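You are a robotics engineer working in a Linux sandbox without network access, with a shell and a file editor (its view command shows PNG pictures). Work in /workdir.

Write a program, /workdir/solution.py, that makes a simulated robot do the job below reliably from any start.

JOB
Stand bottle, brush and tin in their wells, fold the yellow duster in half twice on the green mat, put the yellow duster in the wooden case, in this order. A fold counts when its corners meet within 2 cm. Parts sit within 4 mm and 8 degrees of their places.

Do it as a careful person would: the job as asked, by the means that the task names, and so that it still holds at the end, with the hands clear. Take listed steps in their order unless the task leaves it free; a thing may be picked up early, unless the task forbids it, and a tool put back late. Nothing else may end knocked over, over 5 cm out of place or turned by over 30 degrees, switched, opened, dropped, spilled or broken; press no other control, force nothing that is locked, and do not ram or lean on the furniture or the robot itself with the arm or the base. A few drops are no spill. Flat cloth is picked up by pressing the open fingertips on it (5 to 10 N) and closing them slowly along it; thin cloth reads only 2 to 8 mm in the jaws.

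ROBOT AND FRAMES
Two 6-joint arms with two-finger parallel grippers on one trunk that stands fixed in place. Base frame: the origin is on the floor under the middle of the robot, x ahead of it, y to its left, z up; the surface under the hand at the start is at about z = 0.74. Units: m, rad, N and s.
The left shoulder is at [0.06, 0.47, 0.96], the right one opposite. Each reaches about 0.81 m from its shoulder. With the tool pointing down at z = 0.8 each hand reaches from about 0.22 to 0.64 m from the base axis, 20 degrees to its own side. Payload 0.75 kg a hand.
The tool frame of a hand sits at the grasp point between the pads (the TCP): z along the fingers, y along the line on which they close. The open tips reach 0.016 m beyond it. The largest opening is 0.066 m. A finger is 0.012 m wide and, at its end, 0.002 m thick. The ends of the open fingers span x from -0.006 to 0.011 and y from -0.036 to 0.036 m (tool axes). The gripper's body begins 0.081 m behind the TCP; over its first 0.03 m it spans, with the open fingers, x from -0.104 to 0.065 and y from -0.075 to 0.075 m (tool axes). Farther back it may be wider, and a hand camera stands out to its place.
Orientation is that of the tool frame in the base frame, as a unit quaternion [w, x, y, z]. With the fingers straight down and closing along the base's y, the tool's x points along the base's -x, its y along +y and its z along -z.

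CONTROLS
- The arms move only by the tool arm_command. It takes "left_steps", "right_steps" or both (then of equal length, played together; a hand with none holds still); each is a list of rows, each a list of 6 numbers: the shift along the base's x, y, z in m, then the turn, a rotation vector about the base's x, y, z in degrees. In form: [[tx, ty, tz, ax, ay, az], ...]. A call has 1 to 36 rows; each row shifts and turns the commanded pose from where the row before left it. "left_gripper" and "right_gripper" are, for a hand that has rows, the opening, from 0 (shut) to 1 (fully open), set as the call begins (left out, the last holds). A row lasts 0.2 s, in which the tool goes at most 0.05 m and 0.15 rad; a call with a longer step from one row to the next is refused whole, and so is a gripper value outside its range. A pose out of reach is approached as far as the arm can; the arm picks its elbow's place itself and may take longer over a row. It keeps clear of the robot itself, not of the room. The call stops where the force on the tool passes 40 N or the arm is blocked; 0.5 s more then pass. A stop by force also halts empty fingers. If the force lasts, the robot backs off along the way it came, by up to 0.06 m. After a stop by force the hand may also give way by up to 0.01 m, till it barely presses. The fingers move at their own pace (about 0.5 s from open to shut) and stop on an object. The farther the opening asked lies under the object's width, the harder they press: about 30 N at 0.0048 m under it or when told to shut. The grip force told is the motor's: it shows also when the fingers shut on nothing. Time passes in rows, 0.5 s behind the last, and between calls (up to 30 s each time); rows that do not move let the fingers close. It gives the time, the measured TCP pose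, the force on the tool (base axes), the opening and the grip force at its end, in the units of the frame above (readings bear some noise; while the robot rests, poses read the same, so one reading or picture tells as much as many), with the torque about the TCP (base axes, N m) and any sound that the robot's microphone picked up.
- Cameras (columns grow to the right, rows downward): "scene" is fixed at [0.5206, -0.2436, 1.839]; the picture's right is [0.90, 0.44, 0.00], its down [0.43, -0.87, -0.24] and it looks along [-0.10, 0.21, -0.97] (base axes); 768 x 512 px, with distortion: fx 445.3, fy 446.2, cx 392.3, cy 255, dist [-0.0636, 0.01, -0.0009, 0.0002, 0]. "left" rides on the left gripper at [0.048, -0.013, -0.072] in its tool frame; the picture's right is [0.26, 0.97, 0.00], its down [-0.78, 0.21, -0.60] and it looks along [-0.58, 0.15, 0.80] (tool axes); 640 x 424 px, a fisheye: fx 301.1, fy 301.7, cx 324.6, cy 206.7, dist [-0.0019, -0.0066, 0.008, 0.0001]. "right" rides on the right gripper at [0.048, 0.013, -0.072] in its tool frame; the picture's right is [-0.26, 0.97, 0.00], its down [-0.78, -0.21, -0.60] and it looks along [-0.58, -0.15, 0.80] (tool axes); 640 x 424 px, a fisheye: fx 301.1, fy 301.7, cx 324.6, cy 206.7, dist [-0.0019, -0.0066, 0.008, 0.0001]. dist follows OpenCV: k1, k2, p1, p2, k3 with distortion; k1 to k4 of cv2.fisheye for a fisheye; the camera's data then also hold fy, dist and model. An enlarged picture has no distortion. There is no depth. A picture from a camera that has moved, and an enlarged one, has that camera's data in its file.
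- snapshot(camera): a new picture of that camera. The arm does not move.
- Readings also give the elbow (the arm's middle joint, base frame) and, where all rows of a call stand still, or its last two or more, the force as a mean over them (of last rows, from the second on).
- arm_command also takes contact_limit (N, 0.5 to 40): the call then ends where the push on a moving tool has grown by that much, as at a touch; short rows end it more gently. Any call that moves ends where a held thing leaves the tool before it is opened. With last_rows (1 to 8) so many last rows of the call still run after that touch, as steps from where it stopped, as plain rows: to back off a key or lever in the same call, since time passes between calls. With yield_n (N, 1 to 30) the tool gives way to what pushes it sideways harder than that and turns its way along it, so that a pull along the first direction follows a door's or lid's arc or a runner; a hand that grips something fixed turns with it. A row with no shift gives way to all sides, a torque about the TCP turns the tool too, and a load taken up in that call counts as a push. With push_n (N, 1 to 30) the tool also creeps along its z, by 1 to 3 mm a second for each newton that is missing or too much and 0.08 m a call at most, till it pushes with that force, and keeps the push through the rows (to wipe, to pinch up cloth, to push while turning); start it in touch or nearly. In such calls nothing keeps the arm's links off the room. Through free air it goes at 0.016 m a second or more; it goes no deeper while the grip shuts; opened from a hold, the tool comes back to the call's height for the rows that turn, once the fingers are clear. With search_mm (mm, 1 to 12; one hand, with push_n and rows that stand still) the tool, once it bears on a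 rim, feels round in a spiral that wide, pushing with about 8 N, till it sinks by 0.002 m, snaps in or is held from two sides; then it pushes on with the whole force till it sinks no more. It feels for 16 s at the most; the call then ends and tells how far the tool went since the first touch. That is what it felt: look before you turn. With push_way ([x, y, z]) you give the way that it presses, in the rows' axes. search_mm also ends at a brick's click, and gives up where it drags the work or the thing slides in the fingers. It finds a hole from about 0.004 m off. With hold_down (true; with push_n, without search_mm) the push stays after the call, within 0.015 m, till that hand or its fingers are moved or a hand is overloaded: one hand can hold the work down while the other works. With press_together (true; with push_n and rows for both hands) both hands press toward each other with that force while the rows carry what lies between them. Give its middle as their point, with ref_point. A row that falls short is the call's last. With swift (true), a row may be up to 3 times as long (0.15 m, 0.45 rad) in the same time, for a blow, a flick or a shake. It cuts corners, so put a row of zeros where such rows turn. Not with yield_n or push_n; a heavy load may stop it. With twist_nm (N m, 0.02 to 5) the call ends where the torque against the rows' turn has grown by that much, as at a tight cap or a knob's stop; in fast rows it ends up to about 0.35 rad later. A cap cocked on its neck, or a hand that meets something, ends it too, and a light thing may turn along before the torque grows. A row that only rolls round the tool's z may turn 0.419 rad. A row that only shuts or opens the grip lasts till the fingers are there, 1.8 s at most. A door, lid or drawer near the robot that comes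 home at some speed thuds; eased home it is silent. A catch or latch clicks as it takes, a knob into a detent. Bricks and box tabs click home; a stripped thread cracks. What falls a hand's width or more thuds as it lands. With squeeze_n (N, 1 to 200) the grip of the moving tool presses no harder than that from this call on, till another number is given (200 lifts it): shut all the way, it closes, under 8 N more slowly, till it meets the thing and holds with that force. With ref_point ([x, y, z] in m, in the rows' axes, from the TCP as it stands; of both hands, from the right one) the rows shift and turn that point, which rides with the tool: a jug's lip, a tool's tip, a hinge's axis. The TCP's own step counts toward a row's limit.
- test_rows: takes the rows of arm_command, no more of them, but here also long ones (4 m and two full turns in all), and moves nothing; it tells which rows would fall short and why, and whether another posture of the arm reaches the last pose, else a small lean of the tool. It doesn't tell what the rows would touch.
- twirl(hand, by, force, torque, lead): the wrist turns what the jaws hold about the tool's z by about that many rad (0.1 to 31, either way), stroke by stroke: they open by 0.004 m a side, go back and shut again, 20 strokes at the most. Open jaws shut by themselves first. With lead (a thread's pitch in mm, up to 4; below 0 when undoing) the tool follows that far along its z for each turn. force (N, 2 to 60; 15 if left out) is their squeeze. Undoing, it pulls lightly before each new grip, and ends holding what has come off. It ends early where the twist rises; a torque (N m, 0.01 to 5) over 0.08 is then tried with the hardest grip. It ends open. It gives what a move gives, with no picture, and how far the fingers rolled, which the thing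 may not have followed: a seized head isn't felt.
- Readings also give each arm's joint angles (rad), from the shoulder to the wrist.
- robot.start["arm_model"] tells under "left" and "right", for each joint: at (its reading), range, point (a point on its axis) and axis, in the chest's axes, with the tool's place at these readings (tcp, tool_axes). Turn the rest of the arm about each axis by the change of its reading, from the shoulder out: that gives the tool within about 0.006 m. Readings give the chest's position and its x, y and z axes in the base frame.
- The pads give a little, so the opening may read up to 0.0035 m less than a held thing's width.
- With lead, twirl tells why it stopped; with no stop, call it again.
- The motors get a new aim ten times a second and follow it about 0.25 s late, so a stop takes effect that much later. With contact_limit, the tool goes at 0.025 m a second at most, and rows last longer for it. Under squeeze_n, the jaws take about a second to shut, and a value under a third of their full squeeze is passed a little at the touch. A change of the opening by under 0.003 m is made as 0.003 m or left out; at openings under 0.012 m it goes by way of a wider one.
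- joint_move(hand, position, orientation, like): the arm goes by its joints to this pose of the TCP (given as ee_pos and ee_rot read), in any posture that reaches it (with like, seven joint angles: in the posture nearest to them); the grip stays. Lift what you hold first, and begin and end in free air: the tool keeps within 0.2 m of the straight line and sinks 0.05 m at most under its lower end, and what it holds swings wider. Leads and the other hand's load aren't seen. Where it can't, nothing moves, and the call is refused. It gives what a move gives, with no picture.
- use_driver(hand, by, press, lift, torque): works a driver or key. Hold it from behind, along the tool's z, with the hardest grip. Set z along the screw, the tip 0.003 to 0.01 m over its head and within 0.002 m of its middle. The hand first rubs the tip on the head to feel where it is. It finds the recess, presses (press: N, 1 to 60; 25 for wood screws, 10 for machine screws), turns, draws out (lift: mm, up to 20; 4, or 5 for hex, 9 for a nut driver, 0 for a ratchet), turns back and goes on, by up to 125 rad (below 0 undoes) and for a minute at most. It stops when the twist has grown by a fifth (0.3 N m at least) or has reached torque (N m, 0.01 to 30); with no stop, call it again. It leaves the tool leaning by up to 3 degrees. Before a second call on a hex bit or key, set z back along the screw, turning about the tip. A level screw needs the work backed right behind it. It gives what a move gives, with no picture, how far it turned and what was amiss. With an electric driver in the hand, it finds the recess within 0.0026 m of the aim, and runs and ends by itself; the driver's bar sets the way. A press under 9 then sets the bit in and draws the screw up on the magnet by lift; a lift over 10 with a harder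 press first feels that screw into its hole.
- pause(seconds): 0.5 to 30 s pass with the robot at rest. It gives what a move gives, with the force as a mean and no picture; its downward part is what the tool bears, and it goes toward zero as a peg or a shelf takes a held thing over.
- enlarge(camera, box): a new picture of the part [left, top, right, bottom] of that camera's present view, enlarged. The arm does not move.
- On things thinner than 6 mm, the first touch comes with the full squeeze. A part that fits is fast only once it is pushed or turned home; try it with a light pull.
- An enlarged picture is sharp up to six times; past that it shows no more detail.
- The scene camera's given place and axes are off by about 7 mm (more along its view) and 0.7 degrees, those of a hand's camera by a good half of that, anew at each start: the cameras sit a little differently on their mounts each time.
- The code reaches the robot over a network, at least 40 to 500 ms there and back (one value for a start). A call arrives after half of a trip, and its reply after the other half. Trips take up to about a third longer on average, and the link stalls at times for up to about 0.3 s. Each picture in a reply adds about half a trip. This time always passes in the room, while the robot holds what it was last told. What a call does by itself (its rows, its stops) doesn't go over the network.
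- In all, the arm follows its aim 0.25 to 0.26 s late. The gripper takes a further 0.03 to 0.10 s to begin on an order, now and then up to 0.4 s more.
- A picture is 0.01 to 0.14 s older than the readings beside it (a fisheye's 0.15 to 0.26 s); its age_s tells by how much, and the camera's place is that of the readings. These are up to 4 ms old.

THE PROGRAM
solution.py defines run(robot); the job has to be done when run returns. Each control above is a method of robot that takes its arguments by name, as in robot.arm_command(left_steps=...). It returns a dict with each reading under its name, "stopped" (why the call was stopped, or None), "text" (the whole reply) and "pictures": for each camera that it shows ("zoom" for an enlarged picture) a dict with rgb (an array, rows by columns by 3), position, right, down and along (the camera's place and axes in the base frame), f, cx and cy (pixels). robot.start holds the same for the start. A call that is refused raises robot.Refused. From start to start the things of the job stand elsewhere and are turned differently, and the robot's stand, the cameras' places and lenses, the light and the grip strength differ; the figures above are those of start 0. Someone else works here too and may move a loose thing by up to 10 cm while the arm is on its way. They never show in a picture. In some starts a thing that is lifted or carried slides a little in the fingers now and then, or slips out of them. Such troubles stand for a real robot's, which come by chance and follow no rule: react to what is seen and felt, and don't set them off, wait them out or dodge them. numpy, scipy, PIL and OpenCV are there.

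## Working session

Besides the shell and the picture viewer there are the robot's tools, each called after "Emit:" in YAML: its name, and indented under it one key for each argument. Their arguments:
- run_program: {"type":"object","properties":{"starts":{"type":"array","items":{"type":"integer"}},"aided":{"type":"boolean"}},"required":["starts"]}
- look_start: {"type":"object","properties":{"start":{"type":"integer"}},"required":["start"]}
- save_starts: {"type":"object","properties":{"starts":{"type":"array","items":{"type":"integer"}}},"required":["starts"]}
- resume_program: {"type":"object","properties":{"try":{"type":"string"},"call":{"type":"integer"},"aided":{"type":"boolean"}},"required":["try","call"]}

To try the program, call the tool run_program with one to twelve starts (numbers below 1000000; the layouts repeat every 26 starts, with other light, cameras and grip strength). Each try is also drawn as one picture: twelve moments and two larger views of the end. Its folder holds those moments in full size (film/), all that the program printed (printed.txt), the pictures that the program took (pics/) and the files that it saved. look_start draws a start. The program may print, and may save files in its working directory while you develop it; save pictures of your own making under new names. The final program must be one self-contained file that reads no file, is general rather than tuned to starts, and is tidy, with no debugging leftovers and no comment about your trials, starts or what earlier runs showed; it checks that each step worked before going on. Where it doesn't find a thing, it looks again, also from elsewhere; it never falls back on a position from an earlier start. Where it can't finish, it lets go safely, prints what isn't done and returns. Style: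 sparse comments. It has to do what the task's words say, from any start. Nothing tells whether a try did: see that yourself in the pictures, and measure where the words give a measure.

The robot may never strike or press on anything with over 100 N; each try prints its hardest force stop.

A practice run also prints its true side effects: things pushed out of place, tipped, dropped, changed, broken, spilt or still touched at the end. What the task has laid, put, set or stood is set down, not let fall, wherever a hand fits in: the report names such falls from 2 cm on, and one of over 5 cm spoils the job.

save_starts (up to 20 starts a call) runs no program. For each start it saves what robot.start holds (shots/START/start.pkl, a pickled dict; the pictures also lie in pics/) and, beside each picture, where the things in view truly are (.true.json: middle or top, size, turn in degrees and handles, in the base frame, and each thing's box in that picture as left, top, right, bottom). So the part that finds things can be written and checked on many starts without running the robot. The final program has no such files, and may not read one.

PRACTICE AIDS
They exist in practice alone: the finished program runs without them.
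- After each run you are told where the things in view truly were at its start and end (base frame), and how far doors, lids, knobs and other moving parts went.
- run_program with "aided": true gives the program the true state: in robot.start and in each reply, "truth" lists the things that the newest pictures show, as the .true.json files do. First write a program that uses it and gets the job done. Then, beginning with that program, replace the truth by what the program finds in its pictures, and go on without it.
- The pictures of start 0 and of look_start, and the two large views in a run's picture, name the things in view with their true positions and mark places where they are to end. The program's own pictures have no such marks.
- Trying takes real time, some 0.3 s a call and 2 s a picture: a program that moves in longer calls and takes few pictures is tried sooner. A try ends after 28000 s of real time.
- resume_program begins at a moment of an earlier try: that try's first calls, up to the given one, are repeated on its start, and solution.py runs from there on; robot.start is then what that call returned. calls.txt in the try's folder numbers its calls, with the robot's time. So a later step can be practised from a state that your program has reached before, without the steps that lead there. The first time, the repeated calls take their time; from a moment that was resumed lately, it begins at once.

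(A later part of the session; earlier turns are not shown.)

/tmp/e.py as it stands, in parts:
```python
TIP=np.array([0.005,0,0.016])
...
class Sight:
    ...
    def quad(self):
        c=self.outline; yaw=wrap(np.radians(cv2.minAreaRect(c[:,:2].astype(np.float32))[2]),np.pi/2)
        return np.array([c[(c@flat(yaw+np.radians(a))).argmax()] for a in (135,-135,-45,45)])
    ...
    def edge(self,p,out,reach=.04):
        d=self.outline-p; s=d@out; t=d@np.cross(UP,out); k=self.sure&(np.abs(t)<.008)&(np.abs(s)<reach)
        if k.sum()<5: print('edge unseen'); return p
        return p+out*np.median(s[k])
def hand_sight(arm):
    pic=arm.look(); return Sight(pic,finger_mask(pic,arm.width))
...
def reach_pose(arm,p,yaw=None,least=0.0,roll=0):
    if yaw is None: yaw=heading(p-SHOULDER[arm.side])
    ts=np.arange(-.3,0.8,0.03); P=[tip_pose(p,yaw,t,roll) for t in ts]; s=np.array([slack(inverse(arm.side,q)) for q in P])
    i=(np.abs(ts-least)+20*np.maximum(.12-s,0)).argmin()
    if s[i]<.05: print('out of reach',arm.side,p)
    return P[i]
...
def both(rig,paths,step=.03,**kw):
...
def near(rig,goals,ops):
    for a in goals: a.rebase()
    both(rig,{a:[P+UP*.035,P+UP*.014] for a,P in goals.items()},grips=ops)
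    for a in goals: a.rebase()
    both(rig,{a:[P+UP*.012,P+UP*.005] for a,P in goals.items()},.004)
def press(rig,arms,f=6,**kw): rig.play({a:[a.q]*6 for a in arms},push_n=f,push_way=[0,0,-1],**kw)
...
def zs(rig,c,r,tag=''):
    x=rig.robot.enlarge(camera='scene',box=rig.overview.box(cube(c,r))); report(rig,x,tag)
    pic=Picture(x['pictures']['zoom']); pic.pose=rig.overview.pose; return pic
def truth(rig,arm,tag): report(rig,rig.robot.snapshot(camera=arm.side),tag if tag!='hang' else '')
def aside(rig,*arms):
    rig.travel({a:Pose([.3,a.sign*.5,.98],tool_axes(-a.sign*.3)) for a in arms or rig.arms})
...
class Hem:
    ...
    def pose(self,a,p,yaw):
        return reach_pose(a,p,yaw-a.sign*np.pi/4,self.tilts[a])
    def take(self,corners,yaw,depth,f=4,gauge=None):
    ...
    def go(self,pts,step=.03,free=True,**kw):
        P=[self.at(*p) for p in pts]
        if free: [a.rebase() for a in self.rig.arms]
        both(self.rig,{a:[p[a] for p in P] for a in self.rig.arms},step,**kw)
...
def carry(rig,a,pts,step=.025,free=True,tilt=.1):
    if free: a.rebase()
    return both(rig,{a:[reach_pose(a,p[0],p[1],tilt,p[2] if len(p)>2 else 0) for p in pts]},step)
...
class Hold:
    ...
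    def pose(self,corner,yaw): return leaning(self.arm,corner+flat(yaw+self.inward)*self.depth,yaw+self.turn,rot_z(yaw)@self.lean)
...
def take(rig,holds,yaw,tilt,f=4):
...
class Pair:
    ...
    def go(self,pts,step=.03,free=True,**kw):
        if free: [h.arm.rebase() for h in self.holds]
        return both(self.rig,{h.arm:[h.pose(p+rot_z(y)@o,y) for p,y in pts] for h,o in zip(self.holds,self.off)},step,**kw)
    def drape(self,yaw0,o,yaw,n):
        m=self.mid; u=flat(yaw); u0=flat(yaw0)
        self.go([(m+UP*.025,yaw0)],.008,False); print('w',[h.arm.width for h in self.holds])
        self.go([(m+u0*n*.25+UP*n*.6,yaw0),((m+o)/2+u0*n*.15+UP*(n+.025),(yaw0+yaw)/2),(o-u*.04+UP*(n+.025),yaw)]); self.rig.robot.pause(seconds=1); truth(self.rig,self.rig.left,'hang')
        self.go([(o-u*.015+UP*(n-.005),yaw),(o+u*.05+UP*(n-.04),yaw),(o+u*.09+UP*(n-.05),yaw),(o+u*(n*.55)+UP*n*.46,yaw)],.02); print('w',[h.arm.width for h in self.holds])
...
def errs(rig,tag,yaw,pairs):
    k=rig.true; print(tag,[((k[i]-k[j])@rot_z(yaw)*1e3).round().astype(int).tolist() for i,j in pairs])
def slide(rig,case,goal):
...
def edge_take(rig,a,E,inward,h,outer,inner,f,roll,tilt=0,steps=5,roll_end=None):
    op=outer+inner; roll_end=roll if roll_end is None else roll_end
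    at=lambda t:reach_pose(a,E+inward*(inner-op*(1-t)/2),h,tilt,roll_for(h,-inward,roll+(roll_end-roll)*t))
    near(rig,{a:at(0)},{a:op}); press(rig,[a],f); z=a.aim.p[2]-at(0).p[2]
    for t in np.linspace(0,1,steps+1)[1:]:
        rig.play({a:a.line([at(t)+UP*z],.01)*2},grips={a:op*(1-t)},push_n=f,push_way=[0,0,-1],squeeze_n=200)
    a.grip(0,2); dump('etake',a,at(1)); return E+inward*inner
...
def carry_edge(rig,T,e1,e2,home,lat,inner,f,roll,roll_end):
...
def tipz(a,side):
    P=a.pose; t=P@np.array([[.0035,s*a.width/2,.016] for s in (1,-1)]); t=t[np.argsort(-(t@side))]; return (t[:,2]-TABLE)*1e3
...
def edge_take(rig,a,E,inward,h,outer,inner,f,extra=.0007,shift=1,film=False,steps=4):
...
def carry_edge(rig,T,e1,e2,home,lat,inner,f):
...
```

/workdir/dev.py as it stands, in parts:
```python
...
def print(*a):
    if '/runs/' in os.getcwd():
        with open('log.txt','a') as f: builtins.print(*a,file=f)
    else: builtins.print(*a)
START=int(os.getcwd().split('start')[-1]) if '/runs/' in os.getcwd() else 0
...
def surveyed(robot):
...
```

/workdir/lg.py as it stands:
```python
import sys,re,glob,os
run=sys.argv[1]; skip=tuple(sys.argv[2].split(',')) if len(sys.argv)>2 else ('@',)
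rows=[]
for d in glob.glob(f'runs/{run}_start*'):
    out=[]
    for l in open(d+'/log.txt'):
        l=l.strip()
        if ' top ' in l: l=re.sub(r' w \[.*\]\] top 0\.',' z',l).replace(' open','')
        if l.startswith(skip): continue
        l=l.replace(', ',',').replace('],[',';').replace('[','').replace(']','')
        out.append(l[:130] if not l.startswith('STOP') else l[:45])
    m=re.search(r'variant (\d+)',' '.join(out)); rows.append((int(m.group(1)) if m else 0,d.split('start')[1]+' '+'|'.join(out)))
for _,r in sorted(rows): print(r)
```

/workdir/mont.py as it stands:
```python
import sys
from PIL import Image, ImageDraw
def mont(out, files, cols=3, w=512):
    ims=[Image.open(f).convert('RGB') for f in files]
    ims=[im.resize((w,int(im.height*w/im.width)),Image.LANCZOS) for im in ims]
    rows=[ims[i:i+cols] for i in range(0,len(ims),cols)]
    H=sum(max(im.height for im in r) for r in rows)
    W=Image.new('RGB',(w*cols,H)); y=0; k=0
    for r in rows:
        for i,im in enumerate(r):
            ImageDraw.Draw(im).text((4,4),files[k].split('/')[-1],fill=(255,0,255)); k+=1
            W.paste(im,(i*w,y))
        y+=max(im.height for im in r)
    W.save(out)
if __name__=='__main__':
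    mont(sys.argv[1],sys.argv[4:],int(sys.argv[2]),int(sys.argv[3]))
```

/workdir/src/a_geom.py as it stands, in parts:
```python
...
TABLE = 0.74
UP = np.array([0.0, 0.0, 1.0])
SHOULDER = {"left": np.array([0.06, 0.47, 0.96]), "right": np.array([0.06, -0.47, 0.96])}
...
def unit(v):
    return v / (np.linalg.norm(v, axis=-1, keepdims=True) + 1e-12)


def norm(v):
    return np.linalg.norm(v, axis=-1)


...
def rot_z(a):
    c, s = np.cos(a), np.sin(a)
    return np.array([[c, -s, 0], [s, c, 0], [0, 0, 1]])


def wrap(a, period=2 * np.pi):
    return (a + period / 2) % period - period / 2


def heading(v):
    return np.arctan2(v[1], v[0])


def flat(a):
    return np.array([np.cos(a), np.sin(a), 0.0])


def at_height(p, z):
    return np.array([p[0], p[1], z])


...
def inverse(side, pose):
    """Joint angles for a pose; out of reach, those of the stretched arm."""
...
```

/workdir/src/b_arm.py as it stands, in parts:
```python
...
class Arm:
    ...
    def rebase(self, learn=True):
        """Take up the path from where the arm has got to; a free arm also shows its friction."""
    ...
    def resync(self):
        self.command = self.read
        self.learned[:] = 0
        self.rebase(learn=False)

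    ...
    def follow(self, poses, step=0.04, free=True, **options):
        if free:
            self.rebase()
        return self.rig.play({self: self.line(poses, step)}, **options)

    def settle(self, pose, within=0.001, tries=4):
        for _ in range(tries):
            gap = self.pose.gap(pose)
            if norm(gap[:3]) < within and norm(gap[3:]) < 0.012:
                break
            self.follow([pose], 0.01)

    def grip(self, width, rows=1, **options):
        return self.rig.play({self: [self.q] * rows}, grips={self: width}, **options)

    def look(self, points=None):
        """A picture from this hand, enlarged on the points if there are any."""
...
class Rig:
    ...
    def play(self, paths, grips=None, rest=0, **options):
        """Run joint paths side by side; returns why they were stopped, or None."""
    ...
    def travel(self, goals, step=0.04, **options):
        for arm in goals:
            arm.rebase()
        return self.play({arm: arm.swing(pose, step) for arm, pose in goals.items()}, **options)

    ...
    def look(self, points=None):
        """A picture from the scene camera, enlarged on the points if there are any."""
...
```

View /workdir/v/a.png

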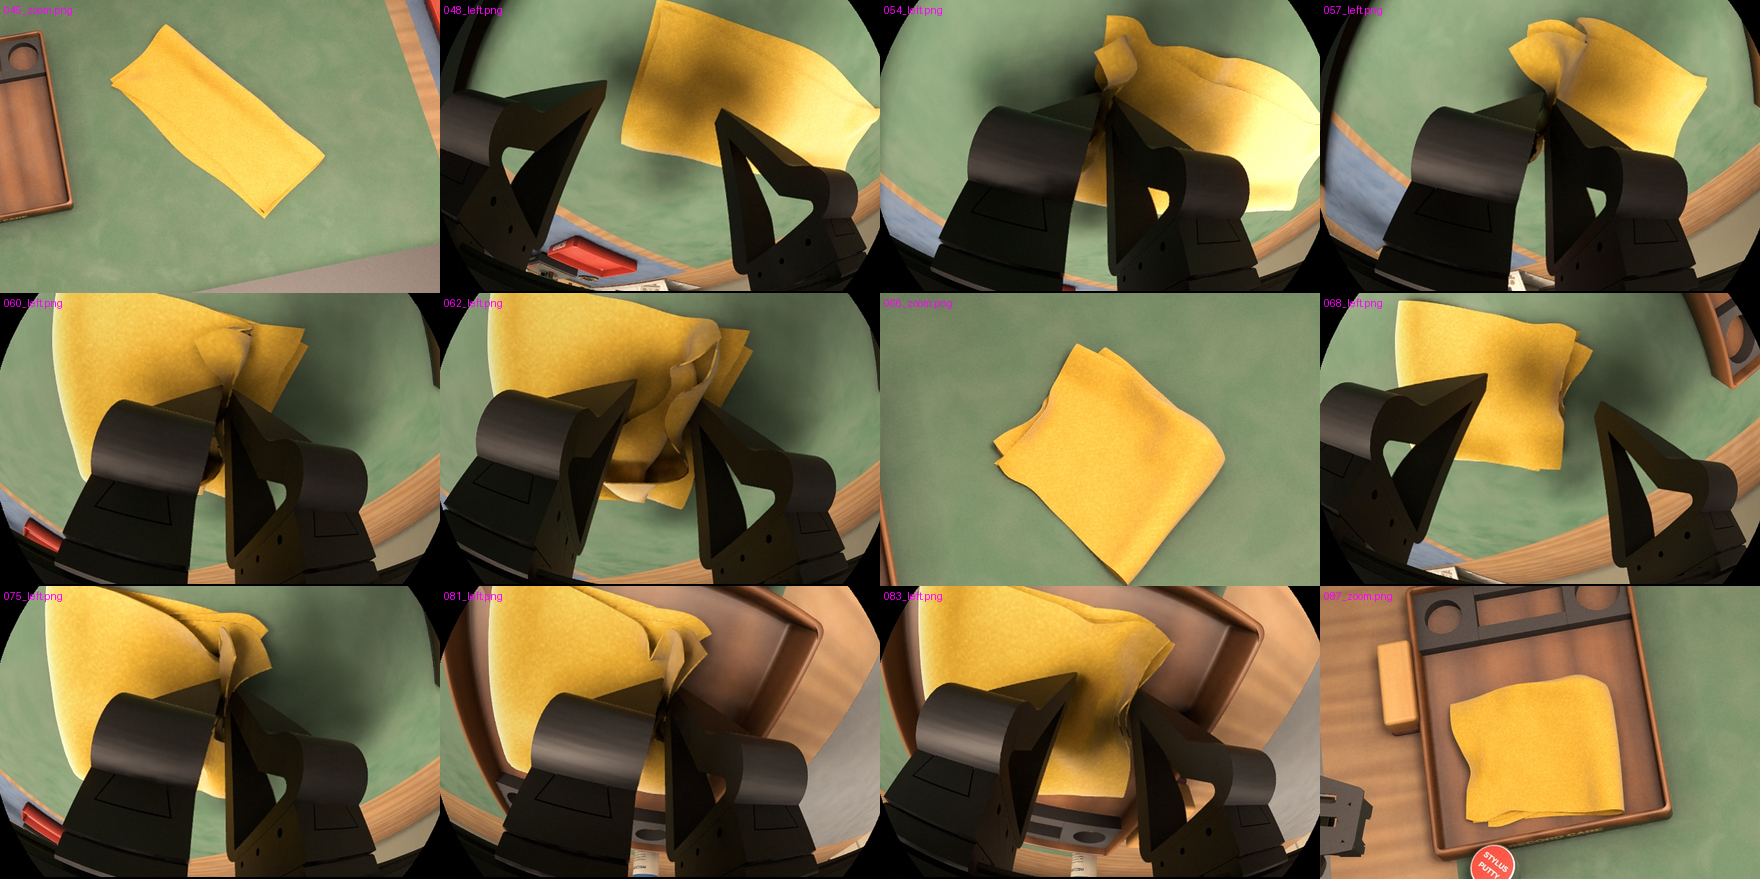

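```bash
cd /workdir && cat > cl7.py <<'E'
def raw(rig,a,d,n,rest=0,**kw):
    rig.state=rig.robot.arm_command(**{a.side+'_steps':[list(map(float,np.r_[d/n,0,0,0]))]*n+[[0]*6]*rest},**kw)
    a.command=a.command+d; a.q=inverse(a.side,a.aim+d)
    if rig.state['stopped']: print('STOP',rig.state['stopped']); a.resync()
def jog(rig,a,E,inward,run,op=.045,f=2,tilt=0):
    """push with the fingers' edges till they stand at E"""
    h=wrap(heading(inward)-heading(E-SHOULDER[a.side]),np.pi)+heading(E-SHOULDER[a.side]); fwd=np.sign(flat(h)@inward)
    P=reach_pose(a,E-inward*(run+.005),h,tilt*fwd)
    rig.travel({a:P+UP*.05},grips={a:op}); near(rig,{a:P},{}); press(rig,[a],f,hold_down=True)
    kw=dict(push_n=f,push_way=[0,0,-1],hold_down=True)
    raw(rig,a,inward*run,int(run/.004)+1,1,**kw)
    for _ in range(2):
        left=(E-a.pose@TIP)@inward-.005
        if left>.0015: raw(rig,a,inward*left,int(left/.004)+1,1,**kw)
    a.look(); z=tipz(a,inward).round(1); left=(E-a.pose@TIP)@inward-.005
    a.resync(); a.follow([a.pose-inward*.006+UP*.008,a.pose-inward*.012+UP*.05],.015,free=False); return z,round(left*1e3)
def settle2(rig,goals,tries=2,within=.002):
    for _ in range(tries):
        if max(norm(a.pose.p-P.p) for a,P in goals.items())<within: break
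        [a.rebase() for a in goals]; both(rig,{a:[P] for a,P in goals.items()},.008)
def fold1(rig,d=.022,over=.008,wide=.003):
    L,R=rig.arms; q=np.pi/4
    A,B,C,D=k=Sight(zs(rig,[.5,-.15,TABLE],[.3,.35,0],'')).quad(); gauge=(k-rig.true).mean(0)*[1,1,0]
    T=lambda i: at_height(rig.true[i].reshape(-1,3).mean(0)+gauge,TABLE)
    yaw=heading(D-A+C-B); H=[Hold(L,A,-q,-q,[-.1,.1],d),Hold(R,B,q,q,[-.1,-.1],d)]; take(rig,H,yaw,.15)
    P=Pair(rig,H,yaw); y=-q; o=np.array([.355,.063,TABLE]); P.drape(yaw,o,y,.253-d*.7); zs(rig,o+flat(y)*.06,[.2,.2,.05],'')
    m=T([2,3]); y=heading(np.cross(T(3)-T(2),UP)); u=flat(y); s=np.cross(UP,u)
    P.go([(m+u*.09+UP*.09,y),(m+u*.025+UP*.04,y)],.015); truth(rig,L,''); K=T(3)-u*over+s*wide,T(2)-u*over-s*wide; k0=rig.true
    P.go([(T([2,3])-u*over+UP*.018,y)],.01)
    settle2(rig,{h.arm:h.pose(k+UP*.014,y) for h,k in zip(H,K)})
    [a.rebase() for a in rig.arms]; both(rig,{h.arm:[h.pose(k+UP*.006,y)] for h,k in zip(H,K)},.006)
    print('tip',[((h.arm.pose@TIP-h.pose(k+UP*.006,y)@TIP)@rot_z(y)*1e3).round().astype(int).tolist() for h,k in zip(H,K)])
    rig.play({a:[a.q]*4 for a in rig.arms},grips={a:.02 for a in rig.arms})
    both(rig,{h.arm:[h.arm.aim-flat(y+h.inward)*.004+UP*.02,h.arm.aim+UP*.06] for h in H},.01)
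    aside(rig); zs(rig,o+flat(y)*.06,[.18,.18,0],'FOLD1'); errs(rig,'e1',y,[(0,3),(1,2)])
    return T,u,s,y,o
E
cat > e20.py <<'E'
def run(robot):
    rig,case=surveyed(robot); L,R=rig.arms; q=np.pi/4
    V=[2,8,10,3,13,22,28,34,36,29,39,48].index(START); tilt=[0,.25,-.15][V%3]; op=[.045,.025][V//3%2]; rel=V//6; print('variant',V,tilt,op,rel)
    home=np.array([.46,.33,TABLE]); slide(rig,case,home); aside(rig)
    T,v,s,y,o=fold1(rig,.022,.012)
    for i,w in ((3,-1),(2,1)):
        k0=rig.true; r=jog(rig,L,T(i)+s*w*(op/2+.015)+v*.003,v,.035,op,2,tilt); truth(rig,L,'')
        errs(rig,f'j {r[0]} {r[1]}',y,[(0,3),(1,2)]); print('mv',((rig.true-k0)[i]@rot_z(y)*1e3)[:2].round())
    aside(rig); zs(rig,o+flat(y)*.06,[.18,.18,0],'FOLD1')
    s=unit(T([0,3])-T([1,2])); v=np.cross(s,UP); h=heading(v); lat=.045; inner=.036; E=T([1,2])+v*lat; G=T([0,3]); k0=rig.true
    rig.travel({L:reach_pose(L,E+s*.02,h)+UP*.05},grips={L:.06},rest=1); E=hand_sight(L).edge(E,-s); cut=(T([1,2])-E)@s
    p=edge_take(rig,L,E,s,h,.008,inner,6,2,0); L.look()
    carry(rig,L,[(p+UP*.015,h)],.008,False,0); b=G+v*(lat-.02)-s*(inner-cut-.002); r=(b-p)@s/2
    P=[(p+(b-p)*(1-np.cos(t*np.pi))/2+UP*(.014+(r-.03)*np.sin(t*np.pi)),h) for t in np.linspace(0,1,9)[1:]]
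    carry(rig,L,P,.015,True,0); L.settle(reach_pose(L,*P[-1]),.002,2); truth(rig,L,''); errs(rig,'held',heading(s),[(0,3),(1,3),(2,3)])
    if rel==0:
        L.grip(.03,3); L.look(); L.follow([L.aim+s*(inner+.02),L.aim+s*(inner+.03)+UP*.05],.01)
    else:
        L.follow([L.aim+s*.03],.008,grips={L:.066}); L.look(); L.follow([L.aim+s*.02+UP*.008,L.aim+s*.04+UP*.05],.01)
    aside(rig)
    c=G+(v-s)*.06; zs(rig,c,[.11,.11,0],'FOLD2'); errs(rig,'e2',heading(s),[(0,3),(1,3),(2,3)]); print('Dmoved',((rig.true-k0)[3]@rot_z(heading(s))*1e3).round())
    for inward,side in ((-s,v),(v,-s)):
        k=np.array([T(i) for i in range(4)]); d=(k-k[3])@inward; e=(k-k[3])@side
        if np.ptp(d)>.07 or np.ptp(e)>.07: return
        k0=rig.true; r=jog(rig,L,k[3]+side*(max(e)+op/2+.012)+inward*.003,inward,.015-d.min(),op,2,tilt); truth(rig,L,'')
        errs(rig,f'j {r[0]} {r[1]}',heading(s),[(0,3),(1,3),(2,3)]); print('mv',((rig.true-k0)[3]@rot_z(heading(s))*1e3)[:2].round())
    aside(rig); zs(rig,c,[.11,.11,0],'JOGGED')
    carry_edge(rig,T,-s,v,home,.025,.042,6,4)
E
cat cl2.py cl3.py cl4.py cl5.py cl6.py cl7.py e20.py > /tmp/e.py && ./mk.sh /tmp/e.py
```

```text
(no output)
```

Emit:
run_program:
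  starts: [2,8,10,3,13,22,28,34,36,29,39,48]
  aided: true

```text
start 2: the program ran to its end; ended at 126 s after 69 calls; force stops 0; side effects: none; picture: runs/028_start2/film.png
truly, at the start (base frame, m): fluid bottle middle [0.62, 0.411, 0.782], turned -1.0 degrees; record brush middle [0.516, 0.405, 0.759], turned -2.0 degrees; putty tin middle [0.314, 0.382, 0.757], turned -145.0 degrees; yellow duster middle [0.555, -0.097, 0.74], its own corners [[0.384, 0.004, 0.741], [0.474, -0.271, 0.741], [0.717, -0.196, 0.741], [0.627, 0.078, 0.743]], 100% lying open; green mat top [0.435, 0.07, 0.74], turned 90.0 degrees; wooden case top [0.496, 0.21, 0.745], turned -90.0 degrees
truly, at the end (base frame, m): fluid bottle middle [0.62, 0.411, 0.782], turned -1.0 degrees; record brush middle [0.493, 0.449, 0.759], turned 0.0 degrees; putty tin middle [0.308, 0.385, 0.757], turned -138.0 degrees; yellow duster middle [0.436, 0.07, 0.746], its own corners [[0.459, 0.157, 0.741], [0.439, 0.181, 0.755], [0.304, 0.094, 0.741], [0.471, 0.144, 0.741]], 41% lying open; green mat top [0.435, 0.07, 0.74], turned 90.0 degrees; wooden case top [0.429, 0.329, 0.745], turned -90.0 degrees; switch spacer middle [0.475, -0.568, 0.807], turned -90.0 degrees; switch spacer middle [0.475, -0.568, 0.783], turned -90.0 degrees; green wafer middle [0.475, -0.6, 0.795], turned -90.0 degrees; switch spacer middle [0.475, -0.632, 0.807], turned -90.0 degrees; selector base middle [0.475, -0.6, 0.8], turned -90.0 degrees; scrap tray middle [0.49, -0.4, 0.752], turned -90.0 degrees; wooden case middle [0.458, 0.329, 0.755], turned -90.0 degrees; new wafer middle [0.45, -0.795, 0.765], turned -90.0 degrees; burnt wafer middle [0.61, -0.61, 0.743], turned -98.0 degrees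; scale plate middle [0.545, -0.795, 0.764], turned -90.0 degrees

start 8: the program ran to its end; ended at 175 s after 104 calls; force stops 0; side effects: none; picture: runs/028_start8/film.png
truly, at the start (base frame, m): fluid bottle middle [0.702, 0.256, 0.782], turned 22.0 degrees; record brush middle [0.578, 0.409, 0.759], turned -168.0 degrees; putty tin middle [0.467, 0.426, 0.757], turned 88.0 degrees; yellow duster middle [0.501, -0.119, 0.74], its own corners [[0.337, -0.006, 0.741], [0.408, -0.287, 0.741], [0.655, -0.23, 0.741], [0.584, 0.051, 0.743]], 100% lying open; green mat top [0.435, 0.07, 0.74], turned 90.0 degrees; wooden case top [0.496, 0.21, 0.745], turned -90.0 degrees; wooden case middle [0.525, 0.21, 0.755], turned -90.0 degrees
truly, at the end (base frame, m): fluid bottle middle [0.702, 0.256, 0.782], turned 22.0 degrees; record brush middle [0.566, 0.44, 0.759], turned 179.0 degrees; putty tin middle [0.464, 0.447, 0.757], turned 78.0 degrees; yellow duster middle [0.425, 0.254, 0.758], its own corners [[0.482, 0.203, 0.742], [0.351, 0.372, 0.756], [0.365, 0.385, 0.751], [0.468, 0.186, 0.741]], 37% lying open; green mat top [0.435, 0.07, 0.74], turned 90.0 degrees; wooden case top [0.432, 0.323, 0.745], turned -91.0 degrees; green wafer middle [0.475, -0.6, 0.795], turned -90.0 degrees; selector base middle [0.475, -0.6, 0.8], turned -90.0 degrees; scrap tray middle [0.49, -0.4, 0.752], turned -90.0 degrees; wooden case middle [0.461, 0.322, 0.755], turned -91.0 degrees; new wafer middle [0.45, -0.795, 0.765], turned -90.0 degrees; scale plate middle [0.545, -0.795, 0.764], turned -90.0 degrees

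start 10: the program ran to its end; ended at 126 s after 69 calls; force stops 0; side effects: none; picture: runs/028_start10/film.png
truly, at the start (base frame, m): fluid bottle middle [0.644, 0.43, 0.782], turned 54.0 degrees; record brush middle [0.479, 0.422, 0.759], turned 15.0 degrees; putty tin middle [0.575, 0.385, 0.757], turned -39.0 degrees; yellow duster middle [0.55, -0.104, 0.74], its own corners [[0.44, 0.063, 0.741], [0.401, -0.224, 0.741], [0.651, -0.264, 0.741], [0.691, 0.022, 0.743]], 100% lying open; green mat top [0.435, 0.07, 0.74], turned 90.0 degrees; wooden case top [0.496, 0.21, 0.745], turned -90.0 degrees; wooden case middle [0.525, 0.21, 0.755], turned -90.0 degrees
truly, at the end (base frame, m): fluid bottle middle [0.644, 0.43, 0.782], turned 54.0 degrees; record brush middle [0.475, 0.439, 0.759], turned -1.0 degrees; putty tin middle [0.564, 0.443, 0.757], turned -90.0 degrees; yellow duster middle [0.446, 0.028, 0.746], its own corners [[0.463, 0.128, 0.741], [0.472, 0.121, 0.747], [0.353, 0.062, 0.741], [0.486, 0.111, 0.741]], 33% lying open; green mat top [0.435, 0.07, 0.74], turned 90.0 degrees; wooden case top [0.431, 0.319, 0.745], turned -91.0 degrees; switch spacer middle [0.475, -0.568, 0.807], turned -90.0 degrees; switch spacer middle [0.475, -0.568, 0.783], turned -90.0 degrees; green wafer middle [0.475, -0.6, 0.795], turned -90.0 degrees; switch spacer middle [0.475, -0.632, 0.807], turned -90.0 degrees; selector base middle [0.475, -0.6, 0.8], turned -90.0 degrees; scrap tray middle [0.49, -0.4, 0.752], turned -90.0 degrees; wooden case middle [0.46, 0.319, 0.755], turned -91.0 degrees; new wafer middle [0.45, -0.795, 0.765], turned -90.0 degrees; burnt wafer middle [0.61, -0.61, 0.743], turned -98.0 degrees;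 scale plate middle [0.545, -0.795, 0.764], turned -90.0 degrees

start 3: the program ran to its end; ended at 125 s after 67 calls; force stops 0; side effects: none; picture: runs/028_start3/film.png
truly, at the start (base frame, m): fluid bottle middle [0.598, 0.371, 0.782], turned 158.0 degrees; record brush middle [0.685, 0.352, 0.759], turned 141.0 degrees; putty tin middle [0.308, 0.308, 0.757], turned 151.0 degrees; yellow duster middle [0.498, -0.175, 0.74], its own corners [[0.372, -0.02, 0.741], [0.362, -0.309, 0.741], [0.615, -0.323, 0.741], [0.625, -0.035, 0.743]], 100% lying open; green mat top [0.435, 0.02, 0.74], turned 90.0 degrees; wooden case top [0.496, 0.16, 0.745], turned -90.0 degrees
truly, at the end (base frame, m): fluid bottle middle [0.586, 0.44, 0.782], turned 104.0 degrees; record brush middle [0.685, 0.352, 0.759], turned 141.0 degrees; putty tin middle [0.305, 0.309, 0.757], turned 154.0 degrees; yellow duster middle [0.454, 0.074, 0.748], its own corners [[0.458, 0.164, 0.749], [0.506, 0.159, 0.75], [0.387, 0.089, 0.746], [0.493, 0.146, 0.741]], 30% lying open; green mat top [0.435, 0.02, 0.74], turned 90.0 degrees; wooden case top [0.426, 0.321, 0.745], turned -91.0 degrees; switch spacer middle [0.475, -0.618, 0.807], turned -90.0 degrees; switch spacer middle [0.475, -0.618, 0.783], turned -90.0 degrees; green wafer middle [0.475, -0.65, 0.795], turned -90.0 degrees; switch spacer middle [0.475, -0.682, 0.807], turned -90.0 degrees; scrap tray middle [0.49, -0.45, 0.752], turned -90.0 degrees; selector base middle [0.475, -0.65, 0.8], turned -90.0 degrees; wooden case middle [0.455, 0.321, 0.755], turned -91.0 degrees; burnt wafer middle [0.61, -0.66, 0.743], turned -98.0 degrees; new wafer middle [0.45, -0.845, 0.765], turned -90.0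 degrees

start 13: the program ran to its end; ended at 146 s after 69 calls; force stops 0; side effects: none; picture: runs/028_start13/film.png
truly, at the start (base frame, m): fluid bottle middle [0.661, 0.303, 0.782], turned -94.0 degrees; record brush middle [0.467, 0.367, 0.759], turned -27.0 degrees; putty tin middle [0.346, 0.286, 0.757], turned -169.0 degrees; yellow duster middle [0.499, -0.167, 0.74], its own corners [[0.367, -0.018, 0.741], [0.369, -0.307, 0.741], [0.622, -0.31, 0.741], [0.62, -0.021, 0.743]], 100% lying open; green mat top [0.435, 0.02, 0.74], turned 90.0 degrees; wooden case top [0.496, 0.16, 0.745], turned -90.0 degrees; wooden case middle [0.525, 0.16, 0.755], turned -90.0 degrees
truly, at the end (base frame, m): fluid bottle middle [0.661, 0.303, 0.782], turned -94.0 degrees; record brush middle [0.436, 0.474, 0.759], turned -22.0 degrees; putty tin middle [0.308, 0.301, 0.757], turned -118.0 degrees; yellow duster middle [0.436, 0.042, 0.745], its own corners [[0.45, 0.139, 0.741], [0.445, 0.136, 0.758], [0.335, 0.084, 0.741], [0.478, 0.126, 0.741]], 35% lying open; green mat top [0.435, 0.02, 0.74], turned 90.0 degrees; wooden case top [0.429, 0.324, 0.745], turned -90.0 degrees; switch spacer middle [0.475, -0.618, 0.807], turned -90.0 degrees; switch spacer middle [0.475, -0.618, 0.783], turned -90.0 degrees; green wafer middle [0.475, -0.65, 0.795], turned -90.0 degrees; switch spacer middle [0.475, -0.682, 0.807], turned -90.0 degrees; scrap tray middle [0.49, -0.45, 0.752], turned -90.0 degrees; selector base middle [0.475, -0.65, 0.8], turned -90.0 degrees; wooden case middle [0.458, 0.324, 0.755], turned -90.0 degrees; burnt wafer middle [0.61, -0.66, 0.743], turned -98.0 degrees; new wafer middle [0.45, -0.845, 0.765],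 turned -90.0 degrees

start 22: the program ran to its end; ended at 118 s after 69 calls; force stops 0; side effects: none; picture: runs/028_start22/film.png
truly, at the start (base frame, m): fluid bottle middle [0.701, 0.239, 0.782], turned -169.0 degrees; record brush middle [0.372, 0.361, 0.759], turned 133.0 degrees; putty tin middle [0.455, 0.34, 0.757], turned 44.0 degrees; yellow duster middle [0.549, -0.145, 0.74], its own corners [[0.435, 0.018, 0.741], [0.403, -0.27, 0.741], [0.655, -0.303, 0.741], [0.686, -0.015, 0.743]], 100% lying open; green mat top [0.435, 0.02, 0.74], turned 90.0 degrees; wooden case top [0.496, 0.16, 0.745], turned -90.0 degrees; wooden case middle [0.525, 0.16, 0.755], turned -90.0 degrees
truly, at the end (base frame, m): fluid bottle middle [0.701, 0.239, 0.782], turned -169.0 degrees; record brush middle [0.328, 0.466, 0.759], turned 147.0 degrees; putty tin middle [0.42, 0.475, 0.757], turned 20.0 degrees; yellow duster middle [0.472, 0.047, 0.747], its own corners [[0.482, 0.13, 0.741], [0.51, 0.126, 0.781], [0.402, 0.118, 0.741], [0.52, 0.11, 0.741]], 33% lying open; green mat top [0.435, 0.02, 0.74], turned 90.0 degrees; wooden case top [0.432, 0.325, 0.745], turned -91.0 degrees; green wafer middle [0.475, -0.65, 0.795], turned -90.0 degrees; switch spacer middle [0.475, -0.682, 0.807], turned -90.0 degrees; scrap tray middle [0.49, -0.45, 0.752], turned -90.0 degrees; selector base middle [0.475, -0.65, 0.8], turned -90.0 degrees; wooden case middle [0.461, 0.325, 0.755], turned -91.0 degrees; new wafer middle [0.45, -0.845, 0.765], turned -90.0 degrees

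start 28: the program ran to its end; ended at 119 s after 69 calls; force stops 0; side effects: none; picture: runs/028_start28/film.png
truly, at the start (base frame, m): fluid bottle middle [0.62, 0.411, 0.782], turned -1.0 degrees; record brush middle [0.516, 0.405, 0.759], turned -2.0 degrees; putty tin middle [0.314, 0.382, 0.757], turned -145.0 degrees; yellow duster middle [0.555, -0.097, 0.74], its own corners [[0.384, 0.004, 0.741], [0.474, -0.27, 0.741], [0.717, -0.196, 0.741], [0.627, 0.078, 0.743]], 100% lying open; green mat top [0.435, 0.07, 0.74], turned 90.0 degrees; wooden case top [0.496, 0.21, 0.745], turned -90.0 degrees; wooden case middle [0.525, 0.21, 0.755], turned -90.0 degrees
truly, at the end (base frame, m): fluid bottle middle [0.62, 0.411, 0.782], turned -1.0 degrees; record brush middle [0.495, 0.449, 0.759], turned 0.0 degrees; putty tin middle [0.305, 0.386, 0.757], turned -134.0 degrees; yellow duster middle [0.436, 0.04, 0.747], its own corners [[0.431, 0.133, 0.741], [0.447, 0.139, 0.766], [0.332, 0.075, 0.742], [0.478, 0.126, 0.741]], 35% lying open; green mat top [0.435, 0.07, 0.74], turned 90.0 degrees; wooden case top [0.426, 0.329, 0.745], turned -90.0 degrees; switch spacer middle [0.475, -0.568, 0.807], turned -90.0 degrees; switch spacer middle [0.475, -0.568, 0.783], turned -90.0 degrees; green wafer middle [0.475, -0.6, 0.795], turned -90.0 degrees; switch spacer middle [0.475, -0.632, 0.807], turned -90.0 degrees; selector base middle [0.475, -0.6, 0.8], turned -90.0 degrees; scrap tray middle [0.49, -0.4, 0.752], turned -90.0 degrees; wooden case middle [0.455, 0.329, 0.755], turned -90.0 degrees; new wafer middle [0.45, -0.795, 0.765], turned -90.0 degrees; burnt wafer middle [0.61, -0.61, 0.743], turned -98.0 degrees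; scale plate middle [0.545, -0.795, 0.764], turned -90.0 degrees

start 34: the program ran to its end; ended at 119 s after 69 calls; force stops 1, the hardest at 40 N; side effects: none; picture: runs/028_start34/film.png
truly, at the start (base frame, m): fluid bottle middle [0.702, 0.256, 0.782], turned 22.0 degrees; record brush middle [0.578, 0.409, 0.759], turned -168.0 degrees; putty tin middle [0.467, 0.426, 0.757], turned 88.0 degrees; yellow duster middle [0.501, -0.119, 0.74], its own corners [[0.337, -0.006, 0.741], [0.408, -0.287, 0.741], [0.655, -0.23, 0.741], [0.584, 0.051, 0.743]], 100% lying open; green mat top [0.435, 0.07, 0.74], turned 90.0 degrees; wooden case top [0.496, 0.21, 0.745], turned -90.0 degrees; wooden case middle [0.525, 0.21, 0.755], turned -90.0 degrees
truly, at the end (base frame, m): fluid bottle middle [0.702, 0.256, 0.782], turned 22.0 degrees; record brush middle [0.565, 0.441, 0.759], turned 179.0 degrees; putty tin middle [0.462, 0.448, 0.757], turned 73.0 degrees; yellow duster middle [0.451, 0.044, 0.747], its own corners [[0.485, 0.14, 0.759], [0.47, 0.132, 0.751], [0.334, 0.075, 0.741], [0.493, 0.135, 0.741]], 38% lying open; green mat top [0.435, 0.07, 0.74], turned 90.0 degrees; wooden case top [0.435, 0.324, 0.745], turned -91.0 degrees; selector base middle [0.475, -0.6, 0.8], turned -90.0 degrees; scrap tray middle [0.49, -0.4, 0.752], turned -90.0 degrees; wooden case middle [0.464, 0.323, 0.755], turned -91.0 degrees; new wafer middle [0.45, -0.795, 0.765], turned -90.0 degrees; scale plate middle [0.545, -0.795, 0.764], turned -90.0 degrees

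start 36: the program ran to its end; ended at 198 s after 103 calls; force stops 0; side effects: none; picture: runs/028_start36/film.png
truly, at the start (base frame, m): fluid bottle middle [0.644, 0.43, 0.782], turned 54.0 degrees; record brush middle [0.479, 0.422, 0.759], turned 15.0 degrees; putty tin middle [0.575, 0.385, 0.757], turned -39.0 degrees; yellow duster middle [0.55, -0.104, 0.74], its own corners [[0.44, 0.063, 0.741], [0.401, -0.224, 0.741], [0.651, -0.264, 0.741], [0.691, 0.022, 0.743]], 100% lying open; green mat top [0.435, 0.07, 0.74], turned 90.0 degrees; wooden case top [0.496, 0.21, 0.745], turned -90.0 degrees; wooden case middle [0.525, 0.21, 0.755], turned -90.0 degrees
truly, at the end (base frame, m): fluid bottle middle [0.644, 0.43, 0.782], turned 54.0 degrees; record brush middle [0.475, 0.439, 0.759], turned -1.0 degrees; putty tin middle [0.564, 0.442, 0.757], turned -89.0 degrees; yellow duster middle [0.418, 0.31, 0.754], its own corners [[0.374, 0.388, 0.748], [0.361, 0.401, 0.762], [0.362, 0.392, 0.759], [0.475, 0.241, 0.756]], 31% lying open; green mat top [0.435, 0.07, 0.74], turned 90.0 degrees; wooden case top [0.428, 0.32, 0.745], turned -91.0 degrees; selector base middle [0.475, -0.6, 0.8], turned -90.0 degrees; scrap tray middle [0.49, -0.4, 0.752], turned -90.0 degrees; wooden case middle [0.457, 0.32, 0.755], turned -91.0 degrees; new wafer middle [0.45, -0.795, 0.765], turned -90.0 degrees; burnt wafer middle [0.61, -0.61, 0.743], turned -98.0 degrees; scale plate middle [0.545, -0.795, 0.764], turned -90.0 degrees

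start 29: the program ran to its end; ended at 179 s after 104 calls; force stops 0; side effects: none; picture: runs/028_start29/film.png
truly, at the start (base frame, m): fluid bottle middle [0.598, 0.371, 0.782], turned 158.0 degrees; record brush middle [0.685, 0.352, 0.759], turned 141.0 degrees; putty tin middle [0.308, 0.308, 0.757], turned 151.0 degrees; yellow duster middle [0.498, -0.175, 0.74], its own corners [[0.372, -0.02, 0.741], [0.362, -0.309, 0.741], [0.615, -0.323, 0.741], [0.625, -0.035, 0.743]], 100% lying open; green mat top [0.435, 0.02, 0.74], turned 90.0 degrees; wooden case top [0.496, 0.16, 0.745], turned -90.0 degrees
truly, at the end (base frame, m): fluid bottle middle [0.585, 0.444, 0.782], turned 95.0 degrees; record brush middle [0.685, 0.352, 0.759], turned 141.0 degrees; putty tin middle [0.305, 0.309, 0.757], turned 154.0 degrees; yellow duster middle [0.424, 0.252, 0.756], its own corners [[0.481, 0.184, 0.741], [0.35, 0.38, 0.754], [0.349, 0.376, 0.755], [0.468, 0.163, 0.741]], 40% lying open; green mat top [0.435, 0.02, 0.74], turned 90.0 degrees; wooden case top [0.426, 0.324, 0.745], turned -90.0 degrees; switch spacer middle [0.475, -0.618, 0.807], turned -90.0 degrees; switch spacer middle [0.475, -0.618, 0.783], turned -90.0 degrees; green wafer middle [0.475, -0.65, 0.795], turned -90.0 degrees; switch spacer middle [0.475, -0.682, 0.807], turned -90.0 degrees; scrap tray middle [0.49, -0.45, 0.752], turned -90.0 degrees; selector base middle [0.475, -0.65, 0.8], turned -90.0 degrees; wooden case middle [0.455, 0.324, 0.755], turned -90.0 degrees; burnt wafer middle [0.61, -0.66, 0.743], turned -98.0 degrees; new wafer middle [0.45, -0.845, 0.765], turned -90.0 degrees

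start 39: the program ran to its end; ended at 168 s after 103 calls; force stops 0; side effects: none; picture: runs/028_start39/film.png
truly, at the start (base frame, m): fluid bottle middle [0.661, 0.303, 0.782], turned -94.0 degrees; record brush middle [0.467, 0.367, 0.759], turned -27.0 degrees; putty tin middle [0.346, 0.286, 0.757], turned -169.0 degrees; yellow duster middle [0.499, -0.167, 0.74], its own corners [[0.367, -0.018, 0.741], [0.369, -0.307, 0.741], [0.622, -0.31, 0.741], [0.62, -0.021, 0.743]], 100% lying open; green mat top [0.435, 0.02, 0.74], turned 90.0 degrees; wooden case top [0.496, 0.16, 0.745], turned -90.0 degrees; wooden case middle [0.525, 0.16, 0.755], turned -90.0 degrees
truly, at the end (base frame, m): fluid bottle middle [0.661, 0.303, 0.782], turned -94.0 degrees; record brush middle [0.437, 0.473, 0.759], turned -23.0 degrees; putty tin middle [0.309, 0.304, 0.757], turned -113.0 degrees; yellow duster middle [0.413, 0.267, 0.761], its own corners [[0.492, 0.198, 0.741], [0.358, 0.387, 0.764], [0.369, 0.396, 0.764], [0.472, 0.193, 0.741]], 33% lying open; green mat top [0.435, 0.02, 0.74], turned 90.0 degrees; wooden case top [0.43, 0.324, 0.745], turned -90.0 degrees; switch spacer middle [0.475, -0.618, 0.807], turned -90.0 degrees; switch spacer middle [0.475, -0.618, 0.783], turned -90.0 degrees; green wafer middle [0.475, -0.65, 0.795], turned -90.0 degrees; switch spacer middle [0.475, -0.682, 0.807], turned -90.0 degrees; scrap tray middle [0.49, -0.45, 0.752], turned -90.0 degrees; selector base middle [0.475, -0.65, 0.8], turned -90.0 degrees; wooden case middle [0.459, 0.324, 0.755], turned -90.0 degrees; burnt wafer middle [0.61, -0.66, 0.743], turned -98.0 degrees; new wafer middle [0.45, -0.845, 0.765], turned -90.0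 degrees

start 48: the program ran to its end; ended at 119 s after 69 calls; force stops 0; side effects: none; picture: runs/028_start48/film.png
truly, at the start (base frame, m): fluid bottle middle [0.701, 0.239, 0.782], turned -169.0 degrees; record brush middle [0.372, 0.361, 0.759], turned 133.0 degrees; putty tin middle [0.455, 0.34, 0.757], turned 44.0 degrees; yellow duster middle [0.549, -0.145, 0.74], its own corners [[0.435, 0.018, 0.741], [0.403, -0.27, 0.741], [0.655, -0.303, 0.741], [0.686, -0.015, 0.743]], 100% lying open; green mat top [0.435, 0.02, 0.74], turned 90.0 degrees; wooden case top [0.496, 0.16, 0.745], turned -90.0 degrees; wooden case middle [0.525, 0.16, 0.755], turned -90.0 degrees
truly, at the end (base frame, m): fluid bottle middle [0.701, 0.239, 0.782], turned -169.0 degrees; record brush middle [0.329, 0.468, 0.759], turned 140.0 degrees; putty tin middle [0.418, 0.473, 0.757], turned 23.0 degrees; yellow duster middle [0.441, 0.04, 0.748], its own corners [[0.455, 0.139, 0.741], [0.47, 0.135, 0.761], [0.338, 0.062, 0.741], [0.483, 0.12, 0.741]], 34% lying open; green mat top [0.435, 0.02, 0.74], turned 90.0 degrees; wooden case top [0.431, 0.324, 0.745], turned -91.0 degrees; green wafer middle [0.475, -0.65, 0.795], turned -90.0 degrees; switch spacer middle [0.475, -0.682, 0.807], turned -90.0 degrees; scrap tray middle [0.49, -0.45, 0.752], turned -90.0 degrees; selector base middle [0.475, -0.65, 0.8], turned -90.0 degrees; wooden case middle [0.46, 0.324, 0.755], turned -91.0 degrees; new wafer middle [0.45, -0.845, 0.765], turned -90.0 degrees
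```

```bash
cd /workdir && python3 lg.py 028 "w ,stall,FOLD1,z ,FOLD2,JOGG"
```

```text
2 variant 0 0 0.045 0|tip 1,-1,-1;-2,2,5|e1 -14,-5,2;-8,5,3|j 1.2 1.1 0 -17,-5,0;-8,4,3|mv  4. -0.|j 2.1 1.9 -1 -17,-5,0;-6,4,2|mv  4. -0.|etake 5.5 4.2 5.4 5.4 0.0013 0.0013 23.0|held 0,15,1;-63,40,17;-166,85,0|e2 2,18,0;7,48,14;-146,95,0|Dmoved  1. -2.  0.
8 variant 1 0.25 0.045 0|tip 0,-2,-1;1,-1,-1|e1 -8,2,4;-8,11,1|j 1.3 1.2 -1 -6,4,4;-9,11,1|mv 3. 0.|j 0.3 0.7 1 -8,3,4;-8,12,1|mv  4. -1.|etake 2.2 0.5 1.6 1.5 0.0032 0.0032 22.0|held 1,19,3;-48,21,25;-35,15,13|e2 1,18,1;7,42,15;0,28,17|Dmoved -8. -1. -1.|j 2.  1.7 -1 1,20,0;6,43,13;-4,30,17|mv -11.  -1.|j 2.1 2.  -15 4,16,1;8,36,6;6,22,4|mv   2. -28.|etake 3.9 0.3 2.7 2.6 0.0022 0.0022 20.0|z4 1,50,72,1|CASE z785 0.37 AD 22 BC 20 max 224|e3 17,-14,1;186,117,15;199,103,10
10 variant 2 -0.15 0.045 0|tip -2,-1,-1;-2,0,1|e1 -13,-1,1;-14,10,0|j 1.6 1.8 -2 -10,1,2;-15,10,0|mv 9. 1.|j 3.3 3.2 5 -11,0,2;-13,11,0|mv 0. 0.|etake 4.7 2.9 4.1 4.1 0.0016 0.0016 12.0|held -6,28,0;-4,10,7;-134,47,0|e2 -6,28,0;-4,17,6;-132,51,0|Dmoved -6.  0.  0.
3 variant 3 0 0.025 0|tip -1,-1,-3;1,1,1|e1 -14,-5,9;-8,4,4|j 0.2 0.4 -2 -9,-2,12;-8,4,3|mv  7. -0.|j -0.2 -0.3 -7 -10,-4,13;-7,3,3|mv  9. -0.|etake 1.8 0.2 0.5 0.4 0.0017 0.0017 21.0|held -17,34,9;-20,12,25;-132,19,5|e2 -17,36,8;18,2,9;-119,19,5|Dmoved -2.  1.  0.
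13 variant 4 0.25 0.025 0|tip -2,-1,-1;0,1,0|e1 -11,-1,2;-6,8,1|j 1.9 1.6 0 -8,-1,2;-6,8,1|mv 4. 0.|j 2.1 2.1 0 -8,-1,2;-4,8,1|mv 0. 0.|etake 4.  2.3 3.5 3.4 0.0017 0.0017 12.0|held -10,28,1;-13,31,16;-131,67,0|e2 -11,29,0;-17,30,17;-132,69,0|Dmoved -6. -0.  0.
22 variant 5 -0.15 0.025 0|tip 2,-3,0;-1,1,0|e1 -15,-3,3;-5,7,2|j 2.5 2.6 8 -15,0,3;-5,7,2|mv  1. -1.|j 4.1 4.1 -9 -16,-1,3;-3,6,2|mv  9. -0.|etake 6.6 5.2 5.1 5.1 0.0022 0.0022 31.0|held -19,40,0;-49,25,12;-89,78,0|e2 -18,39,0;2,19,40;-89,78,0|Dmoved -9. -4.  0.
28 variant 6 0 0.045 1|tip 2,-2,0;0,2,1|e1 -17,-14,2;1,-2,6|j 0.4 0.3 -1 -16,-11,0;1,-2,6|mv  6. -1.|j 1.4 1.2 0 -16,-11,0;1,-2,6|mv  1. -0.|etake 4.4 2.7 4.2 4.2 0.0018 0.0018 9.0|held -25,38,0;-68,7,43;-131,75,1|e2 -26,40,0;-11,32,25;-135,76,1|Dmoved -7. -2.  0.
34 variant 7 0.25 0.045 1|tip 1,-2,-1;-1,1,4|e1 -5,-6,22;-15,25,4|j 0.2 0.3 0 1,-5,23;-15,25,4|mv 1. 1.|j  0.2 -0.2 -6 1,-5,23;-15,25,4|mv 3. 0.|etake 2.2 0.4 0.7 0.5 0.0067 0.0067 22.0|held -4,8,19;-17,26,19;-138,60,0|e2 -3,9,18;-19,13,10;-159,60,0|Dmoved 0. 0. 0.
36 variant 8 -0.15 0.045 1|tip -1,-1,-3;0,1,1|e1 -3,-2,4;-6,13,0|j 0.5 0.4 -1 -3,0,4;-4,12,0|mv 5. 0.|j 1.3 1.4 -6 -3,1,4;-1,13,0|mv  4. -0.|etake 2.4 0.7 2.3 2.2 0.002 0.002 14.0|held -9,20,0;2,18,22;-18,8,25|e2 -9,20,0;4,30,16;-10,25,8|Dmoved -7. -0.  0.|j 0.5 0.3 0 -9,24,0;-6,35,15;-22,32,8|mv -14.  -5.|j 3.2 2.3 -21 -9,25,0;-6,38,13;-22,32,5|mv   4. -40.|etake  3.5 -0.1 6.  5.8 0.0027 0.0027 29.0|z4 40,77,73,2|CASE z794 0.31 AD 179 BC 10 max 197|e3 147,101,-8;160,114,6;151,113,3
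29 variant 9 0 0.025 1|tip 0,-2,0;0,0,1|e1 -10,-11,8;-2,4,4|j 0.1 0.1 0 -7,-7,5;-2,4,3|mv  8. -0.|j -1.  -1.1 -4 -10,-8,5;1,2,3|mv  6. -1.|etake  0.9 -0.8 0.7 0.6 0.003 0.003 21.0|held -7,17,2;-38,20,26;-17,19,19|e2 -7,18,0;20,27,8;-1,26,3|Dmoved -8.  0.  0.|j -0.1 -0.1 -1 -7,19,0;11,26,11;-6,29,6|mv -11.  -1.|j 1.3 1.5 -14 -3,16,1;19,20,7;1,27,4|mv  -1. -40.|etake 4.3 0.6 2.7 2.2 0.0069 0.0069 22.0|z4 3,60,67,1|CASE z781 0.4 AD 25 BC 4 max 247|e3 21,-13,0;217,118,13;213,119,14
39 variant 10 0.25 0.025 1|tip -1,0,0;-1,2,0|e1 -9,1,0;-15,8,3|j 1.8 1.7 -1 -12,2,1;-15,8,3|mv  4. -1.|j 2.1 2.4 -1 -14,1,1;-12,9,2|mv 0. 0.|etake 2.6 1.2 2.4 2.3 0.0029 0.0029 21.0|held -2,22,0;-44,19,16;-28,17,10|e2 -3,22,0;21,32,8;4,23,18|Dmoved -10.   0.   0.|j 1.8 1.6 -1 -2,22,0;8,31,12;-10,22,21|mv -10.   0.|j 1.9 1.7 -7 2,14,0;1,7,24;-7,7,22|mv   1. -16.|etake 4.2 0.4 2.7 2.6 0.0021 0.0021 24.0|z4 1,53,65,1|CASE z788 0.33 AD 21 BC 14 max 234|e3 5,-20,0;194,114,23;203,103,23
48 variant 11 -0.15 0.025 1|tip -1,-3,-1;0,1,2|e1 -11,8,0;-19,18,1|j 0.3 0.4 0 -6,9,0;-20,17,0|mv 4. 1.|j 2.6 2.4 5 -6,9,0;-19,18,1|mv 0. 0.|etake 3.8 2.2 3.7 3.6 0.0016 0.0016 11.0|held -8,33,0;-23,19,42;-142,41,0|e2 -8,33,0;0,20,20;-147,54,0|Dmoved -8.  0.  0.
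```

```bash
cd /workdir && ls runs/028_start13/pics | grep png | tr '\n' ' '; f=""; for s in 13 8 48; do f="$f $(ls runs/028_start$s/pics/*.png | grep -v right | sed -n '8,15p')"; done; python3 mont.py v/a.png 4 440 $f
```

```text
000_left.png 000_right.png 000_scene.png 012_zoom.png 015_left.png 016_right.png 027_left.png 030_zoom.png 032_left.png 043_zoom.png 052_left.png 054_left.png 063_left.png 066_left.png 069_zoom.png 072_left.png 078_left.png 084_left.png 086_left.png 090_zoom.png 
```

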